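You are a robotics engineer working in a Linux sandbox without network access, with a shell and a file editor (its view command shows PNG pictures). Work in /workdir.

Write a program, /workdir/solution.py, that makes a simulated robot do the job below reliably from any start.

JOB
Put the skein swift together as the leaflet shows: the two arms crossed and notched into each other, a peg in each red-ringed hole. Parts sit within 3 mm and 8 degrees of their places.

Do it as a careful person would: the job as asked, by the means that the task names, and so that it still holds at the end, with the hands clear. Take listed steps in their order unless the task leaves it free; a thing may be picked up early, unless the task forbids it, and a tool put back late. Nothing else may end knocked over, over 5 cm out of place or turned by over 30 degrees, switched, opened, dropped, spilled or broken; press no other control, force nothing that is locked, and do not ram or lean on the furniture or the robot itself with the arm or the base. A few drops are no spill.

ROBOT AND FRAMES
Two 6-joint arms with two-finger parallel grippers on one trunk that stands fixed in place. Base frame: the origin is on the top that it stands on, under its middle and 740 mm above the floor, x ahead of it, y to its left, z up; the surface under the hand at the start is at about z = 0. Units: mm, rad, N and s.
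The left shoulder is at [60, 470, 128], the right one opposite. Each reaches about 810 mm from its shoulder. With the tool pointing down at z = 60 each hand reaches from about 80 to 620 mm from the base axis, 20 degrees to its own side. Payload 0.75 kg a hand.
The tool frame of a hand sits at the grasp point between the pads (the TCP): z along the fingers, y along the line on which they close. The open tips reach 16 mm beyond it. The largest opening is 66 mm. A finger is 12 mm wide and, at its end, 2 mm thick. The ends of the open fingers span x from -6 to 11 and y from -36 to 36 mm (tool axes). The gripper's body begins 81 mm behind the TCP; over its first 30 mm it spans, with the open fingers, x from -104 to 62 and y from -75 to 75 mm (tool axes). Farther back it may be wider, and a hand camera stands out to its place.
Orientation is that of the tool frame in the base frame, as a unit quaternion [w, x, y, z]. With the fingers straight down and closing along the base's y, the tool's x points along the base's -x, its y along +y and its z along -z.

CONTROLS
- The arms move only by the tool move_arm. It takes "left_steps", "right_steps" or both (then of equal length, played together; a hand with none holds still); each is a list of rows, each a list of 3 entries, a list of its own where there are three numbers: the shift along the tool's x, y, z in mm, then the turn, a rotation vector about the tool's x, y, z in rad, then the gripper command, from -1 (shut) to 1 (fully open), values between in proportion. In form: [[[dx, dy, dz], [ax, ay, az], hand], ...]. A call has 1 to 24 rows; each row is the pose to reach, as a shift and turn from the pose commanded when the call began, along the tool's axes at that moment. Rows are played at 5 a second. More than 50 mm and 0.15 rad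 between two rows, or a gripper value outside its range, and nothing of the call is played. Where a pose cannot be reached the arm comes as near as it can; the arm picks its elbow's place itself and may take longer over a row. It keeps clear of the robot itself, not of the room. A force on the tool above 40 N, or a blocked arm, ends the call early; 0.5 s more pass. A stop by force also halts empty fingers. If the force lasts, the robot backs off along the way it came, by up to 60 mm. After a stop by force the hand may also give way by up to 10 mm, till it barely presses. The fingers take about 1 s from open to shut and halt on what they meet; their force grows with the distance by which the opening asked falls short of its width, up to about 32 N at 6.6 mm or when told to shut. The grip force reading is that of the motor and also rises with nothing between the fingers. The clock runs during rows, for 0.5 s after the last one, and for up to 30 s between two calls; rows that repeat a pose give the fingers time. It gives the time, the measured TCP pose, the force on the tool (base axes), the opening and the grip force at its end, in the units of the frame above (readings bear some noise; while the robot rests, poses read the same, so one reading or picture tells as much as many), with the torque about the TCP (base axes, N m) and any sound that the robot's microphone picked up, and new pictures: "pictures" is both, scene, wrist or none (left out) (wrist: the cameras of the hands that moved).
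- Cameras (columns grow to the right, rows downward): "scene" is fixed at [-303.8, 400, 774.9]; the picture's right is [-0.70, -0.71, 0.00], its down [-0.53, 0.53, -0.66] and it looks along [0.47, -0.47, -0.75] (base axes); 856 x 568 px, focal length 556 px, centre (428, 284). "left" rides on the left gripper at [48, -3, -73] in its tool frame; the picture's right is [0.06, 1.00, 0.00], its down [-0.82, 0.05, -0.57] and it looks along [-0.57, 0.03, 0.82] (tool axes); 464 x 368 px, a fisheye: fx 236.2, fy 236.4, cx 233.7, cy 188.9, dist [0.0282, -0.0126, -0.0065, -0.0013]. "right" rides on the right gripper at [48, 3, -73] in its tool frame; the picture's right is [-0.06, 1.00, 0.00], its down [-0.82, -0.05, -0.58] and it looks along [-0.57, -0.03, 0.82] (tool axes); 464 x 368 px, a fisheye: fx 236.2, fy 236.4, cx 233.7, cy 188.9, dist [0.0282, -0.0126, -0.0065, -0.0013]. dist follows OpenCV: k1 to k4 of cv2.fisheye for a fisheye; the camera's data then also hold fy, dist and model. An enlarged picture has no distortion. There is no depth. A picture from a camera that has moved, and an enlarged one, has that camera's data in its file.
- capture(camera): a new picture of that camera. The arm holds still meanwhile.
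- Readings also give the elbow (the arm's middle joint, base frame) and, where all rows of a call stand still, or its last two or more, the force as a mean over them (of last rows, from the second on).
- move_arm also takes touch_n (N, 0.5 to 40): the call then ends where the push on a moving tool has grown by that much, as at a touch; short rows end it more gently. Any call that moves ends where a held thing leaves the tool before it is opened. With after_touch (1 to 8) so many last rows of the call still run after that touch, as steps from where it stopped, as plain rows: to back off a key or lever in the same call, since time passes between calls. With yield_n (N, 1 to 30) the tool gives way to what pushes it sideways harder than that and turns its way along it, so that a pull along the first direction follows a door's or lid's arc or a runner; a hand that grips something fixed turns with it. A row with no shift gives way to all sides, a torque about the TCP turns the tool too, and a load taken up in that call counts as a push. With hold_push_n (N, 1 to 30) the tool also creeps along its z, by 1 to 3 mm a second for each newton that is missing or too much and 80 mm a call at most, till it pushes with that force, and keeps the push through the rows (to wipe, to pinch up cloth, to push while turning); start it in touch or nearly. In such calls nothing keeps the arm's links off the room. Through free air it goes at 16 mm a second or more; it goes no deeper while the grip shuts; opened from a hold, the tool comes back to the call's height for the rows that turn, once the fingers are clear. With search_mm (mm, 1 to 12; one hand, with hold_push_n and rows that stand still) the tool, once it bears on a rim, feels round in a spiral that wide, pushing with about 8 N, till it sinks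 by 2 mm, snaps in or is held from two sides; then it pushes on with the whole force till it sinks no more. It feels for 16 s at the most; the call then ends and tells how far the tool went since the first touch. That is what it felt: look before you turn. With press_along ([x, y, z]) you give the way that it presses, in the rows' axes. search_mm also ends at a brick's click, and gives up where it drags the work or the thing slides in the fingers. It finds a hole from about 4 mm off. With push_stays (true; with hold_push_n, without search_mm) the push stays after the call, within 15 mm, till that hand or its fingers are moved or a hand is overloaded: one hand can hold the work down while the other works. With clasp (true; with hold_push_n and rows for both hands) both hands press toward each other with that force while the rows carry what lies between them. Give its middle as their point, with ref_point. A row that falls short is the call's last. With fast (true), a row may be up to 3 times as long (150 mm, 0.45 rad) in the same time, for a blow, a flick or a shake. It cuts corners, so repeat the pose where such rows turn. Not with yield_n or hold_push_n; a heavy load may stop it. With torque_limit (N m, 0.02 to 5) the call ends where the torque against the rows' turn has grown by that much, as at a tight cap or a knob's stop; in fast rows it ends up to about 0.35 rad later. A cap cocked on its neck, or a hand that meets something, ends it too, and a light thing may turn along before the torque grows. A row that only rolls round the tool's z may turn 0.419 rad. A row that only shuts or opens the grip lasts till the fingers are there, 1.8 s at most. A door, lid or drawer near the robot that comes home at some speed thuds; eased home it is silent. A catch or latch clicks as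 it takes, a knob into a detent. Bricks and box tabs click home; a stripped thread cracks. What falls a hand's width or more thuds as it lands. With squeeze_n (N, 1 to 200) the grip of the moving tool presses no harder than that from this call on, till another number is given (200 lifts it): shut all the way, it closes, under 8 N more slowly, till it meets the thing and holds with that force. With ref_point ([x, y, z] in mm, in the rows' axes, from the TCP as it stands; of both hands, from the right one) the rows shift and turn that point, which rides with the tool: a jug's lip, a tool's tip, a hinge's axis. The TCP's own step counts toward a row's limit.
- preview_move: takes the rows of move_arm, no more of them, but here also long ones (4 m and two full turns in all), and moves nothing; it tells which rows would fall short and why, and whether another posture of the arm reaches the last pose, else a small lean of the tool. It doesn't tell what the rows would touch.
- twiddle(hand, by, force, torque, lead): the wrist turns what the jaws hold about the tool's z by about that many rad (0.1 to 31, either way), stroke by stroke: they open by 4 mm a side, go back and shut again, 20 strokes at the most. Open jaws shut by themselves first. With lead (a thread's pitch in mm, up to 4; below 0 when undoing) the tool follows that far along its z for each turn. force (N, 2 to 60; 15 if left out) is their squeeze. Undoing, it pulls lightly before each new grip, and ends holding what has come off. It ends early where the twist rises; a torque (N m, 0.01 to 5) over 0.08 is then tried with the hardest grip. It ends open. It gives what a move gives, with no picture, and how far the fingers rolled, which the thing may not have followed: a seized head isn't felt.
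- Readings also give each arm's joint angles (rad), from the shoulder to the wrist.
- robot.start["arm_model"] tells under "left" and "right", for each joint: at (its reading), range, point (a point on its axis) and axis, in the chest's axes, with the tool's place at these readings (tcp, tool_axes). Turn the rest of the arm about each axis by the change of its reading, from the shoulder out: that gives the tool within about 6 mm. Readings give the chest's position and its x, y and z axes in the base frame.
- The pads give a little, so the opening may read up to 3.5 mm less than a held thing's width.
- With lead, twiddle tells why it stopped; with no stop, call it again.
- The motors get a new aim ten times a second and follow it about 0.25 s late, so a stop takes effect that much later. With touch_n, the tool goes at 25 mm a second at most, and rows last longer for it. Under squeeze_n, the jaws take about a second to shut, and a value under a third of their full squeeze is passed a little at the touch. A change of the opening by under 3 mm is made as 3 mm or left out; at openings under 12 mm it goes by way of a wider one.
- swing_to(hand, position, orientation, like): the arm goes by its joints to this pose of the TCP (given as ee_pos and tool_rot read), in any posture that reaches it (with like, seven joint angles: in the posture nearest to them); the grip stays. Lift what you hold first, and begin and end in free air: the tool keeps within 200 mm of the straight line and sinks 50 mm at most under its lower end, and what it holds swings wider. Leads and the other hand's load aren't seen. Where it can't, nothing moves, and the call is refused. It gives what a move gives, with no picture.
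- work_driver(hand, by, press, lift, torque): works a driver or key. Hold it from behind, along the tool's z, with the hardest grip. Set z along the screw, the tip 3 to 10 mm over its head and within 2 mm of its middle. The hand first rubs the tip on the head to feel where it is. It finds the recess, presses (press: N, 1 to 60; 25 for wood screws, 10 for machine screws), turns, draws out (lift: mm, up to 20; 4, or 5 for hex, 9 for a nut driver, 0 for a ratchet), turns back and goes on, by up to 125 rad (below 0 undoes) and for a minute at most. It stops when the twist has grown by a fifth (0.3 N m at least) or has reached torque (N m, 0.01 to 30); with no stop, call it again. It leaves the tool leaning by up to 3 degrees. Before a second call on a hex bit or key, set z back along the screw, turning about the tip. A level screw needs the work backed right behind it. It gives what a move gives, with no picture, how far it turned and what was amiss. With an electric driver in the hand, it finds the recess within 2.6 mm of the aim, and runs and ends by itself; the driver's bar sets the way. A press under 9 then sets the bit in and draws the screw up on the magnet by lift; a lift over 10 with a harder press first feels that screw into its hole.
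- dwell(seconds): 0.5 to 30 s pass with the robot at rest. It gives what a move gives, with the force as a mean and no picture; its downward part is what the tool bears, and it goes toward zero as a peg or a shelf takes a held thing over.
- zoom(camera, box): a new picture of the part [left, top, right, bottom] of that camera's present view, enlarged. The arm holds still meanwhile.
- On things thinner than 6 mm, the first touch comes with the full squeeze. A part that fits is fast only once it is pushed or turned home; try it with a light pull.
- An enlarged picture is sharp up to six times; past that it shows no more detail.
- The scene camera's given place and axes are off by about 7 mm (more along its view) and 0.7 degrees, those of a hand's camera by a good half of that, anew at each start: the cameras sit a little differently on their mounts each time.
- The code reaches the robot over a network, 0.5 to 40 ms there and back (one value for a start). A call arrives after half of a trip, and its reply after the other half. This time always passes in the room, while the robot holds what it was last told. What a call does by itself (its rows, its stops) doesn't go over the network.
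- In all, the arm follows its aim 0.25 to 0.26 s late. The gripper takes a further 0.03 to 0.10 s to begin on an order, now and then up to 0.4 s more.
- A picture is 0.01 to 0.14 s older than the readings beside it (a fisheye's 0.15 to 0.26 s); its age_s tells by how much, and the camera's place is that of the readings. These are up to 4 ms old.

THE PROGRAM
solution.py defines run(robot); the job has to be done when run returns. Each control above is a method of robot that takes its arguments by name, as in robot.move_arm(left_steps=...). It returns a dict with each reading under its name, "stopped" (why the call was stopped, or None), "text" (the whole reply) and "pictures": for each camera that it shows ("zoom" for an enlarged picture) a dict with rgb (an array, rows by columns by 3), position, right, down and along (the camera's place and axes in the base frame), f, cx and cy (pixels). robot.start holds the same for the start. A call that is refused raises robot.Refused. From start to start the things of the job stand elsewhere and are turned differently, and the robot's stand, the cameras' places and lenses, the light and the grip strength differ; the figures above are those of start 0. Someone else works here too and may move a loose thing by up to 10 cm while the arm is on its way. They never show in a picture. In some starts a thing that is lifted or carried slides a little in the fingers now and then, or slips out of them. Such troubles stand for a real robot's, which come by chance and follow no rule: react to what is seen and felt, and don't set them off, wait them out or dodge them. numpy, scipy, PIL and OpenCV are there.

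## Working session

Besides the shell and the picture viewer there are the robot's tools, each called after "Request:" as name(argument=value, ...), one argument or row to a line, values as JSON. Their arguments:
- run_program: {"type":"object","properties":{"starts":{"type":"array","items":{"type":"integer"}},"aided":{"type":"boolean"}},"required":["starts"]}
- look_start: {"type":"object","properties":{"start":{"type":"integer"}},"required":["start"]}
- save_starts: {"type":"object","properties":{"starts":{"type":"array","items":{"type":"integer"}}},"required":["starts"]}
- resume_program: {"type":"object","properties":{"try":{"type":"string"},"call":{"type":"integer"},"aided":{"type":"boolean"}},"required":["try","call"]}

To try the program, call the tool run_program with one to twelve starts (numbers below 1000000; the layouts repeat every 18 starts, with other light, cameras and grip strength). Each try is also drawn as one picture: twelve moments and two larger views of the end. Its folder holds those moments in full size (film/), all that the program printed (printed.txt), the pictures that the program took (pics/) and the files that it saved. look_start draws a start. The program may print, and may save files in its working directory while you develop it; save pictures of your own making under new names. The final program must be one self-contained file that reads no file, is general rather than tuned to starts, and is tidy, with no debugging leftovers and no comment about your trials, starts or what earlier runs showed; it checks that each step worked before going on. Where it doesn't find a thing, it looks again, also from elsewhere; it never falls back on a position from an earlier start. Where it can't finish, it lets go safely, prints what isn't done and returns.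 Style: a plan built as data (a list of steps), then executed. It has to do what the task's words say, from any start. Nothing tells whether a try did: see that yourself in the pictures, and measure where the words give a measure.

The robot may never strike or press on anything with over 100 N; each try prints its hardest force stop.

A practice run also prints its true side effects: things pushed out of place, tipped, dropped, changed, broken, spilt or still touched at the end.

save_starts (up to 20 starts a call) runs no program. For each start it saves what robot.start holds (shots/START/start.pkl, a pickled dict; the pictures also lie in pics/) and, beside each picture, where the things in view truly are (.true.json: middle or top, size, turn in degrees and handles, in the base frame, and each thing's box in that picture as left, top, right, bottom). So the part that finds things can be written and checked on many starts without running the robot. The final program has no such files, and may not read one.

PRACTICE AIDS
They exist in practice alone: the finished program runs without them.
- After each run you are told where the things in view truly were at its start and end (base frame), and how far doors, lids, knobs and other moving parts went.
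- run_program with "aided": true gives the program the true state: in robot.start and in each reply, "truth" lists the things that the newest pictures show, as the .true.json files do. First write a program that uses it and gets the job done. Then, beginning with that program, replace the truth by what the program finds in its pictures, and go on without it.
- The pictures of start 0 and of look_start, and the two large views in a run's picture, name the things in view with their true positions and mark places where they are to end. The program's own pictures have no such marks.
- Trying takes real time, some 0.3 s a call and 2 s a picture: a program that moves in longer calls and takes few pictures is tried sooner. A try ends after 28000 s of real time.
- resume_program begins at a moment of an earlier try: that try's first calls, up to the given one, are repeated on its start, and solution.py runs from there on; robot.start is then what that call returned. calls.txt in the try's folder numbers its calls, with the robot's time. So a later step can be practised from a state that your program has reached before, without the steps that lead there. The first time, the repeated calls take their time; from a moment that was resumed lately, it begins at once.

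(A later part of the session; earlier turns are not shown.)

Request:
run_program(
  starts=[0,9],
)

```text
start 0: the program ran to its end; ended at 248 s after 182 calls; force stops 0; side effects: none; picture: runs/012_start0/film.png
truly, at the start (base frame, mm): swift foot middle [199.0, -78.0, 38.0], turned -97.0 degrees; dark arm middle [116.0, 156.0, 10.0], turned 0.0 degrees; pale arm middle [122.0, 259.0, 10.0], turned 9.0 degrees; swift peg middle [197.0, -217.0, 54.0], turned -93.0 degrees; swift peg middle [267.0, -220.0, 54.0], turned -93.0 degrees; swift peg middle [194.0, -277.0, 54.0], turned -93.0 degrees; swift peg middle [264.0, -280.0, 54.0], turned -93.0 degrees; swift leaflet middle [476.0, 14.0, 133.0], turned -72.0 degrees; peg block middle [230.0, -248.0, 12.0], turned -93.0 degrees
truly, at the end (base frame, mm): swift foot middle [199.0, -78.0, 38.0], turned -97.0 degrees; dark arm middle [199.0, -78.0, 52.0], turned 172.0 degrees; pale arm middle [122.0, 259.0, 10.0], turned 9.0 degrees; swift peg middle [197.0, -217.0, 54.0], turned -93.0 degrees; swift peg middle [267.0, -220.0, 54.0], turned -93.0 degrees; swift peg middle [194.0, -277.0, 54.0], turned -93.0 degrees; swift peg middle [264.0, -280.0, 54.0], turned -93.0 degrees; peg block middle [230.0, -248.0, 12.0], turned -93.0 degrees; swift leaflet middle [476.0, 14.0, 133.0], turned -72.0 degrees
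[102] put the dark arm on the foot's pin: the dark arm does not go in
[182] notch the pale arm into it: no hand can bring a part to the dark arm
[182] notch the pale arm into it: no hand can bring a part to the dark arm
[182] Not done: notch the pale arm into it; put a peg in ringed hole 1; put a peg in ringed hole 2; put a peg in ringed hole 3; put a peg in ringed hole 4; take the hands away and check the swift
[182] robot time 247.6 cpu 27

start 9: the program ran to its end; ended at 77 s after 35 calls; force stops 0; side effects: none; picture: runs/012_start9/film.png
truly, at the start (base frame, mm): swift foot middle [171.0, 12.0, 38.0], turned -82.0 degrees; dark arm middle [145.0, 240.0, 10.0], turned 9.0 degrees; pale arm middle [183.0, 352.0, 10.0], turned 6.0 degrees; swift peg middle [185.0, -272.0, 54.0], turned -92.0 degrees; swift peg middle [255.0, -274.0, 54.0], turned -92.0 degrees; swift peg middle [183.0, -332.0, 54.0], turned -92.0 degrees; swift peg middle [253.0, -334.0, 54.0], turned -92.0 degrees; swift leaflet middle [456.0, -4.0, 133.0], turned -96.0 degrees; peg block middle [219.0, -303.0, 12.0], turned -92.0 degrees
truly, at the end (base frame, mm): swift foot middle [171.0, 12.0, 38.0], turned -82.0 degrees; dark arm middle [154.0, 223.0, 10.0], turned -1.0 degrees; pale arm middle [183.0, 352.0, 10.0], turned 6.0 degrees; swift peg middle [185.0, -272.0, 54.0], turned -92.0 degrees; swift peg middle [255.0, -274.0, 54.0], turned -92.0 degrees; swift peg middle [183.0, -332.0, 54.0], turned -92.0 degrees; swift peg middle [253.0, -334.0, 54.0], turned -92.0 degrees; swift leaflet middle [456.0, -4.0, 133.0], turned -96.0 degrees; peg block middle [219.0, -303.0, 12.0], turned -92.0 degrees
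[34] put the dark arm on the foot's pin: the left arm was stopped: stopped in row 8 (left hand): the held thing left the tool; the commanded pose is now the measured one
[35] put the dark arm on the foot's pin: the dark arm has left the fingers
[35] Not done: put the dark arm on the foot's pin; notch the pale arm into it; put a peg in ringed hole 1; put a peg in ringed hole 2; put a peg in ringed hole 3; put a peg in ringed hole 4; take the hands away and check the swift
[35] robot time 77.1 cpu 15
```

```bash
cd /workdir/runs && grep -v "learn\|route" 012_start0/debug.txt | sed -n '28,110p' | cut -c1-170; echo; tail -n 22 012_start9/debug.txt | cut -c1-180
```

```text
[16]   spot foot ok s0.84 n192 e0.48 [206.8 -77.4   1.5] yaw-0.1 ax[-0.2 -0.5] d[-0.4  0.6 -2.1] 0.2s
[17] move right tcp [ 335.8 -469.8  357.4] err [-1.1  0.3  0.9] dq [-7.2 -2.2 -0.8 12.7  3.6  0.4] F [0.6, 1.2, -4.9] w 66.0 0.0s
[18] move left tcp [191.6  12.  149.3] err [-0.9  0.1 -2.2] dq [ -1.8  -0.3   9.4  -1.2 -12.7   1.8] F [1.6, -0.8, 4.6] w 66.0 0.0s
[19]   spot foot ok s0.92 n204 e0.45 [217.4 -76.6   0.1] yaw0.0 ax[-1.7  0.5] d[10.5  0.8 -1.4] 0.2s
[21] move left tcp [219.8 -38.7 134. ] err [-1.3  1.5 -1.7] dq [-0.7 -2.1  8.1 -1.7 -0.7  7.3] F [-3.7, 7.4, -0.3] w 66.0 0.0s
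[22]   spot foot ok s0.84 n250 e0.30 [212.2 -74.5  -1.4] yaw0.4 ax[-0.4  0.5] d[-5.2  2.1 -1.5] 0.2s
[22] choose_heading 142 2.3s
[23] move left tcp [171.3 159.2  88. ] err [-0.7  0.3  0.6] dq [-2.2 -6.   4.8  0.6 -4.5 -2.8] F [4.3, -9.9, -2.4] w 48.0 0.0s
[24]   spot dark arm ok s0.95 n256 e0.51 [124.2 159.8  -0.8] yaw0.3 ax[-0.3  0.1] d[ 2.3 -0.3  0.8] 0.4s
[25] move left tcp [164.8 159.4  43.4] err [ 0.4 -0.6  0.2] dq [-0.8  2.8 -4.9  3.   3.8  2.7] F [1.2, -2.0, 4.2] w 48.0 0.0s
[26]   track dark arm ok s0.96 n323 e0.28 [123.8 159.7  -0.8] yaw0.2 ax[-0.3  0.1] d[-0.4 -0.   0.1] 0.1s
[27] move left tcp [159.1 159.8  19.1] err [ 0.1 -0.1 -0.7] dq [ 2.3 -0.7  4.5 -5.8 -8.1  9.6] F [1.4, -2.1, 2.5] w 48.0 0.0s
[28]   track dark arm ok s0.92 n347 e0.23 [122.7 159.7  -1. ] yaw0.2 ax[-0.3  0.1] d[-1.  -0.  -0.2] 0.1s
[29] grip left (0.0,) width 29.7 0.0s
[30] move left tcp [158.4 161.1  58.5] err [0.4 1.  0.4] dq [-0.4 -5.   4.4  4.8 -3.1 -0.2] F [0.4, -1.0, -9.1] w 29.7 0.0s
[31]   spot_load dark arm ok s0.91 n341 e0.24 [124.  161.1  39.7] yaw-0.0 ax[-0.6  0.2] d[0.7 0.3 0.8] 0.4s
[31] pick left dark arm hold [34.7 -0.1 18.3] yaw179.9 ax[-12.2   0. ] 1.1s
[33] move left tcp [161.6 108.2 153.7] err [-0.2  0.7 -0.2] dq [-2.4  2.  -1.9  4.8  5.9 -5.3] F [-3.6, 9.1, -4.9] w 29.7 0.0s
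[34] move left tcp [179.3 -48.1 183.3] err [ 1.1  1.3 -2.6] dq [ 1.  -3.3 12.9  3.9 -9.6 -1.9] F [-2.5, 9.9, -3.5] w 29.7 0.0s
[35] move left tcp [213.9 -11.2 107.5] err [-0.8  1.7 -3.3] dq [ 0.9  3.4  4.2 -4.4  2.9 -6.4] F [0.6, -2.4, 1.3] w 29.7 0.0s
[36]   spot_load dark arm ok s0.92 n336 e0.25 [241.2 -32.3  88.9] yaw142.9 ax[ 0.4 -0.4] d[-0.  0. -0.] 0.4s
[37]   spot foot ok s0.87 n103 e1.13 [208.9 -74.9  -0.3] yaw0.5 ax[-0.1  0.6] d[-3.3 -0.4  1.1] 0.2s
[38] move left tcp [180.8 -54.3 109. ] err [-0.5 -1.5  0.1] dq [ -2.6   6.6 -11.4   3.2   7.   -8.5] F [-2.6, 14.6, -3.7] w 29.7 0.0s
[39]   track dark arm ok s0.90 n324 e0.34 [208.3 -75.5  90.4] yaw142.8 ax[0.1 0. ] d[ 0.1  0.  -0.2] 0.1s
[39]   track foot ok s0.95 n55 e0.73 [209.9 -75.2   0.1] yaw0.5 ax[-0.1  0.6] d[ 1.1 -0.3  0.4] 0.0s
[39] watch MISS [-1.6 -1.1 48.3] yaw 0.2 tilt [0.1 0. ] 0.2s
[40] move left tcp [181.9 -51.9  97.3] err [-0.3  1.3 -4.2] dq [-1.   5.4  4.1  2.4  0.9  0.1] F [-0.6, 0.1, -0.6] w 29.7 0.0s
[41]   track dark arm ok s0.91 n324 e0.34 [209.3 -73.3  78.3] yaw142.3 ax[ 0.1 -0.4] d[-0.  0.  0.] 0.1s
[41]   track foot ok s0.95 n60 e0.66 [210.1 -75.1   0.1] yaw0.5 ax[-0.1  0.6] d[0.1 0.1 0. ] 0.0s
[41] watch MISS [-0.7  1.1 36.2] yaw -0.3 tilt [ 0.1 -0.4] 0.2s
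[42] move left tcp [182.6 -52.9  97.1] err [0.1 0.4 0. ] dq [-1.4  2.  -3.5  4.4  6.6 -2.2] F [-0.8, -0.5, 1.8] w 29.7 0.0s
[43] move left tcp [182.9 -53.1  97.2] err [0.4 0.3 0. ] dq [ 1.2 -0.6  0.7 -1.   0.1  1.6] F [1.2, -6.4, 2.3] w 29.7 0.0s
[44] move left tcp [182.9 -53.1  97.1] err [ 0.4  0.3 -0.1] dq [ 0.8  0.1  0.2  0.   0.6 -0. ] F [1.7, -6.9, 1.8] w 29.7 0.0s
[45] move left tcp [182.9 -53.2  97.2] err [0.4 0.2 0.1] dq [ 0.7  0.3 -0.9 -0.   1.4  0. ] F [0.3, 0.2, 1.3] w 29.7 0.0s
[46] move left tcp [182.9 -53.2  97.1] err [ 0.4  0.2 -0.1] dq [ 0.8  0.1  0.2  0.   0.2 -0. ] F [-0.8, -1.0, 1.8] w 29.7 0.0s
[47] move left tcp [182.9 -53.2  97.1] err [ 0.4  0.2 -0. ] dq [0.8 0.  0.  0.  0.4 0. ] F [0.3, -0.5, 1.1] w 29.7 0.0s
[48]   track dark arm ok s0.91 n324 e0.34 [210.3 -74.5  78.7] yaw142.3 ax[-0.1 -0. ] d[ 0.   0.  -0.1] 0.1s
[48]   track foot ok s0.95 n59 e0.66 [210.  -74.9   0.2] yaw0.5 ax[-0.1  0.6] d[-0.1  0.2  0.1] 0.0s
[48] watch MISS [ 0.4 -0.4 36.5] yaw -0.3 tilt [-0.1 -0. ] 0.2s
[49] move left tcp [182.6 -53.7  94.1] err [-0.1 -1.   5. ] dq [-2.  -8.  -1.7  4.5 -0.8 -3.5] F [-1.2, 6.6, 2.4] w 29.7 0.0s
[50]   track dark arm ok s0.91 n324 e0.35 [209.8 -75.3  75.6] yaw142.3 ax[-0.2 -0.1] d[-0.  0.  0.] 0.1s
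[50]   track foot ok s0.97 n60 e0.65 [209.8 -74.9   0.2] yaw0.5 ax[-0.1  0.6] d[-0.2 -0.   0. ] 0.0s
[50] watch MISS [ 0.1 -1.1 33.4] yaw -0.3 tilt [-0.2 -0.1] 0.2s
[51] move left tcp [182.1 -53.8  91.6] err [ 0.1 -0.8  2.5] dq [ -2.4   1.7 -11.    5.9  10.5  -7.7] F [0.2, 0.5, 9.7] w 29.7 0.0s
[52]   track dark arm ok s0.89 n332 e0.36 [209.9 -75.   75.6] yaw143.3 ax[-3.9  3. ] d[ 0.4 -0.   2.6] 0.1s
[52]   track foot ok s0.98 n60 e0.62 [209.9 -74.8   0.1] yaw0.5 ax[-0.1  0.6] d[ 0.1  0.2 -0.2] 0.0s
[52] watch MISS [ 0.1 -1.  33.6] yaw 0.7 tilt [-3.9  3. ] 0.2s
[52] lower False 0.4s
[53] move left tcp [183.1 -54.2 100.1] err [ 1.4 -0.3 -6.7] dq [ 1.6 14.4 -2.9  2.3 -1.1 -1.8] F [-0.1, 0.0, -6.2] w 29.7 0.0s
[54]   track dark arm ok s0.90 n332 e0.36 [211.  -75.1  84.5] yaw143.4 ax[-4.2  2.9] d[-0.  -0.   0.4] 0.1s
[54]   track foot ok s0.98 n56 e0.71 [209.9 -75.2   0.3] yaw0.5 ax[-0.1  0.6] d[-0.  -0.4  0.2] 0.0s
[54] watch MISS [ 1.2 -0.7 42.2] yaw 0.8 tilt [-4.2  2.9] 0.2s
[55] move left tcp [183.3 -54.3 103. ] err [ 0.1 -0.3  1. ] dq [-0.2 -1.9  0.   0.8 -1.1 -2.8] F [-3.7, 15.6, -4.6] w 29.7 0.0s
[56]   track dark arm ok s0.88 n332 e0.36 [209.8 -74.8  84.6] yaw142.6 ax[-0.1  0.4] d[0.  0.  0.1] 0.1s
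[56]   track foot ok s0.93 n59 e0.68 [210.1 -75.    0. ] yaw0.5 ax[-0.1  0.6] d[ 0.2  0.2 -0.3] 0.0s
[56] watch MISS [-0.2 -0.6 42.6] yaw 0.0 tilt [-0.1  0.4] 0.2s
[57] move left tcp [183.5 -55.3 102.7] err [ 0.1 -0.7 -0.3] dq [-0.9  4.2 -6.1  2.1  3.2 -2.1] F [-3.3, 13.5, -2.3] w 29.7 0.0s
[58] move left tcp [183.5 -55.3 102.7] err [ 0.1 -0.6  0.1] dq [ 0.   0.   0.   0.  -3.3  0. ] F [-2.5, 12.1, -4.1] w 29.7 0.0s
[59] move left tcp [183.5 -55.3 102.7] err [ 0.1 -0.6  0.1] dq [ 0.   0.   0.   0.  -3.3  0. ] F [-1.2, 5.1, -2.5] w 29.7 0.0s
[60] move left tcp [183.5 -54.9 102.6] err [ 0.  -0.2 -0. ] dq [-0.1  2.  -3.4  0.2  2.6 -0. ] F [-1.6, 11.9, -3.0] w 29.7 0.0s
[61]   track dark arm ok s0.89 n332 e0.36 [209.9 -75.4  83.9] yaw142.7 ax[-0.1  0.3] d[-0. -0.  0.] 0.1s
[61]   track foot ok s0.93 n59 e0.67 [210.1 -75.   -0.2] yaw0.5 ax[-0.1  0.6] d[-0.   0.  -0.2] 0.0s
[61] watch MISS [-0.  -1.2 42.1] yaw 0.0 tilt [-0.1  0.3] 0.2s
[62] move left tcp [183.5 -54.8 102.7] err [ 0.  -0.2  0.4] dq [-1.4  1.2 -3.3  3.7  2.9 -0.8] F [-1.4, 9.0, -2.6] w 29.7 0.0s
[63]   track dark arm ok s0.89 n332 e0.36 [209.9 -75.1  83.8] yaw142.7 ax[-0.1  0.2] d[ 0.  0. -0.] 0.1s
[63]   track foot ok s0.93 n58 e0.66 [210.  -74.9  -0.3] yaw0.5 ax[-0.1  0.6] d[-0.1  0.1 -0.1] 0.0s
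[63] watch MISS [ 0.  -1.  42.1] yaw 0.1 tilt [-0.1  0.2] 0.2s
[64] move left tcp [183.5 -54.7  94.1] err [ 0.5 -0.9  5.3] dq [ 1.3 -6.9 -5.4 -2.   3.   2.2] F [-0.5, 1.4, 3.6] w 29.7 0.0s
[65]   track dark arm ok s0.91 n332 e0.35 [210.  -75.2  75. ] yaw142.6 ax[ 0.2 -0.5] d[ 0. -0. -0.] 0.1s
[65]   track foot ok s0.98 n59 e0.61 [210.2 -74.9  -0.1] yaw0.5 ax[-0.1  0.6] d[ 0.2 -0.   0.2] 0.0s
[65] watch MISS [-0.1 -1.1 33.1] yaw -0.0 tilt [ 0.2 -0.5] 0.2s
[66] move left tcp [183.4 -54.3  93.7] err [-0.1 -0.6  5.2] dq [-1.2 -8.4 -1.9  2.5  1.2 -4.4] F [1.9, -13.3, 5.3] w 29.7 0.0s
[67]   track dark arm ok s0.90 n332 e0.35 [209.7 -75.   75.1] yaw142.7 ax[-0.1  0.7] d[ 0.  0. -0.] 0.1s
[67]   track foot ok s0.97 n60 e0.61 [209.7 -74.7  -0.3] yaw0.5 ax[-0.1  0.6] d[-0.4  0.2 -0.2] 0.0s
[67] watch MISS [ 0.1 -1.1 33.4] yaw 0.1 tilt [-0.1  0.7] 0.2s
[67] lower False 0.4s
[68] move left tcp [183.1 -53.4 104.1] err [ 0.1  1.1 -4.8] dq [-0.2  5.5  6.   2.3 -2.5  1.4] F [1.1, -2.1, -7.9] w 29.7 0.0s
[69]   track dark arm ok s0.90 n332 e0.35 [209.6 -74.1  85.2] yaw142.5 ax[-0.   0.4] d[ 0. -0.  0.] 0.1s
[69]   track foot ok s0.93 n60 e0.65 [210.2 -75.1  -0.1] yaw0.5 ax[-0.1  0.6] d[ 0.5 -0.4  0.2] 0.0s
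[69] watch MISS [-0.5  0.2 43.3] yaw -0.1 tilt [-0.   0.4] 0.2s
[70] move left tcp [182.2 -53.8 103.4] err [-1.3  0.1  2. ] dq [-1.5 -5.2  2.5 -2.3 -0.3 -3.1] F [-3.4, 14.4, -3.3] w 29.7 0.0s
[71]   track dark arm ok s0.89 n332 e0.36 [208.5 -74.3  84.7] yaw142.6 ax[0.2 0.4] d[-0. -0.  0.] 0.1s
[71]   track foot ok s0.95 n59 e0.63 [210. -75.  -0.] yaw0.5 ax[-0.1  0.6] d[-0.2  0.1  0.1] 0.0s

[23] move left tcp [173.9 241.6  91.2] err [-0.2  0.4  1.3] dq [-3.4 -8.4  3.1  5.1 -1.6  0.4] F [2.7, -7.9, 0.2] w 48.1 0.0s
[24] learn left [-0.2 -0.3  0.1 -2.1  2.7 -1.9] 0.0s
[24]   spot dark arm ok s0.94 n297 e0.50 [132.4 237.6   1.9] yaw9.3 ax[ 0.4 -0.3] d[-8.3  0.8  3.5] 0.4s
[25] move left tcp [165.4 243.4  46.9] err [-0.3  0.5 -0.5] dq [ -4.6  -1.9   4.    7.2  -3.8 -13.7] F [0.7, -0.2, 4.4] w 48.1 0.0s
[26]   track dark arm ok s0.96 n371 e0.27 [133.  237.    1.5] yaw9.3 ax[ 0.4 -0.4] d[ 0.5 -0.6 -0.3] 0.1s
[27] move left tcp [165.6 242.9  23. ] err [-0.5  0.5  0. ] dq [-1.3 -1.6  1.9  0.4  0.6 -6.1] F [0.1, -0.7, 4.3] w 48.1 0.0s
[28]   track dark arm ok s0.96 n384 e0.21 [133.5 236.7   1.2] yaw9.4 ax[ 0.3 -0.4] d[ 0.6 -0.3 -0.3] 0.1s
[29] move left tcp [165.9 242.9  22.4] err [-0.9  0.9 -0.3] dq [ 2.1 -2.5  4.1 -6.4 -1.3  4.1] F [-2.9, 4.7, -0.5] w 48.1 0.0s
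[30]   track dark arm ok s0.95 n384 e0.21 [133.5 236.7   1.3] yaw9.3 ax[ 0.3 -0.4] d[-0.1  0.   0.1] 0.1s
[31] grip left (0.0,) width 29.6 0.0s
[32] move left tcp [166.6 242.1  64.7] err [ 0.  -0.3  1.6] dq [-1.4 -8.2  1.8  1.5 -2.1  0.4] F [0.0, -1.5, -7.8] w 29.6 0.0s
[33]   spot_load dark arm ok s0.93 n374 e0.23 [133.6 237.   43.1] yaw9.3 ax[ 0.1 -0.2] d[0.3 0.6 0.2] 0.4s
[33] pick left dark arm hold [33.2 -0.1 21.7] yaw180.0 ax[ 0.  -0.4] 1.3s
[33] route left 3 -> [-1.4  0.7  1.  -0.   1.5  1. ] 0.9s
[34] STOPPED stopped in row 8 (left hand): the held thing left the tool; the commanded pose is now the measured one
[34] PRINT put the dark arm on the foot's pin: the left arm was stopped: stopped in row 8 (left hand): the held thing left the tool; the commanded pose is now the measured one
[34] choose_heading 105 1.9s
[34] route left 1 -> [-1.3  0.5  1.2 -0.   1.4  0.1] 0.0s
[35] move left tcp [216.4  -8.5 110.1] err [ 2.9  0.9 -4.9] dq [ 4.7 13.5 -6.4  3.7  6.6  3.6] F [-4.7, 12.5, -1.3] w 0.0 0.0s
[35] PRINT put the dark arm on the foot's pin: the dark arm has left the fingers
[35] PRINT Not done: put the dark arm on the foot's pin; notch the pale arm into it; put a peg in ringed hole 1; put a peg in ringed hole 2; put a peg in ringed hole 3; put a peg i
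[35] PRINT robot time 77.1 cpu 15
```

```bash
cd /workdir/runs/012_start0 && ls pics | head -30 && grep "watch\|lower" debug.txt | cut -c1-100 | tail -n +9
```

```text
000_left.json
000_left.png
000_right.json
000_right.png
000_scene.json
000_scene.png
006_zoom.json
006_zoom.png
009_left.json
009_left.png
010_left.json
010_left.png
014_right.json
014_right.png
015_right.json
015_right.png
017_zoom.json
017_zoom.png
020_zoom.json
020_zoom.png
025_zoom.json
025_zoom.png
029_zoom.json
029_zoom.png
032_zoom.json
032_zoom.png
034_zoom.json
034_zoom.png
036_zoom.json
036_zoom.png
[61] watch MISS [-0.  -1.2 42.1] yaw 0.0 tilt [-0.1  0.3] 0.2s
[63] watch MISS [ 0.  -1.  42.1] yaw 0.1 tilt [-0.1  0.2] 0.2s
[65] watch MISS [-0.1 -1.1 33.1] yaw -0.0 tilt [ 0.2 -0.5] 0.2s
[67] watch MISS [ 0.1 -1.1 33.4] yaw 0.1 tilt [-0.1  0.7] 0.2s
[67] lower False 0.4s
[69] watch MISS [-0.5  0.2 43.3] yaw -0.1 tilt [-0.   0.4] 0.2s
[71] watch MISS [-1.4 -0.1 42.7] yaw -0.0 tilt [0.2 0.4] 0.2s
[79] watch MISS [-0.5 -0.7 40.4] yaw -0.0 tilt [ 0.3 -0. ] 0.2s
[84] watch MISS [-0.1 -0.9 40.5] yaw 0.1 tilt [0.3 0.1] 0.2s
[86] watch MISS [-0.  -2.1 34.3] yaw 0.1 tilt [ 0.2 -0.1] 0.2s
[88] watch MISS [ 0.1 -2.1 34.3] yaw 0.1 tilt [-0.3  0.7] 0.2s
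[88] lower False 0.4s
[90] watch MISS [-0.9 -2.5 48.1] yaw -0.0 tilt [-0.1  0.8] 0.2s
[92] watch MISS [ 0.6 -0.7 39.6] yaw -0.1 tilt [-0.1  0.4] 0.2s
[97] watch MISS [-0.  -0.7 37.9] yaw -0.1 tilt [-0.1  0.2] 0.2s
[99] watch MISS [-0.1 -1.4 33.4] yaw -0.1 tilt [0. 0.] 0.2s
[101] watch MISS [ 0.  -1.3 33.5] yaw 0.0 tilt [-0.   0.5] 0.2s
[101] lower False 0.4s
[107] watch MISS [ 0.4 -1.4 47. ] yaw -0.3 tilt [ 0.1 -0.3] 0.2s
[109] watch MISS [ 0.1 -1.2 41.6] yaw -0.2 tilt [0.1 0.4] 0.2s
[119] watch MISS [-0.5 -0.7 41. ] yaw 0.1 tilt [0.1 0.7] 0.2s
[122] watch MISS [-0.3 -0.6 41.1] yaw 0.1 tilt [0.1 0.7] 0.2s
[124] watch MISS [-0.4 -2.6 34.8] yaw 0.0 tilt [-3.   0.7] 0.2s
[126] watch MISS [-0.2 -2.9 34.9] yaw -0.1 tilt [-1.8  0.8] 0.2s
[126] lower False 0.4s
[128] watch MISS [ 0.1 -1.9 49.2] yaw 0.1 tilt [-1.6  1.2] 0.2s
[130] watch MISS [-0.3 -1.1 40.8] yaw 0.1 tilt [0.1 0. ] 0.2s
[141] watch MISS [-0.5 -1.2 39.8] yaw -0.2 tilt [ 0.1 -0.3] 0.2s
[148] watch MISS [ 0.2 -4.8 34.8] yaw -0.2 tilt [0.2 0.3] 0.2s
[150] watch MISS [ 0.2 -4.1 35.1] yaw -0.2 tilt [-0.5  1.4] 0.2s
[150] lower False 0.4s
[152] watch MISS [ 1.1 -4.3 46.6] yaw -0.4 tilt [-0.8  1.5] 0.2s
[154] watch MISS [-0.9 -1.2 41.3] yaw 0.0 tilt [-0.   0.2] 0.2s
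[160] watch MISS [-0.5 -1.1 41. ] yaw 0.1 tilt [-0.   0.1] 0.2s
[163] watch MISS [ 0.1 -1.5 40. ] yaw 0.3 tilt [0.1 0.3] 0.2s
[170] watch MISS [-0.2 -0.4 37.8] yaw 0.4 tilt [ 0.3 -0. ] 0.2s
[172] watch MISS [ 0.9  0.  28.8] yaw 0.2 tilt [ 0.5 -1. ] 0.2s
[174] watch MISS [-0.1 -0.7 17.7] yaw 0.0 tilt [-0.1  0.3] 0.2s
[176] watch MISS [ 0.1 -0.8  7.6] yaw -0.1 tilt [-0.2  0.4] 0.2s
[178] watch MISS [ 0.2 -0.9  0.8] yaw 0.4 tilt [-0.3  0.4] 0.2s
[178] lower True 0.8s
```

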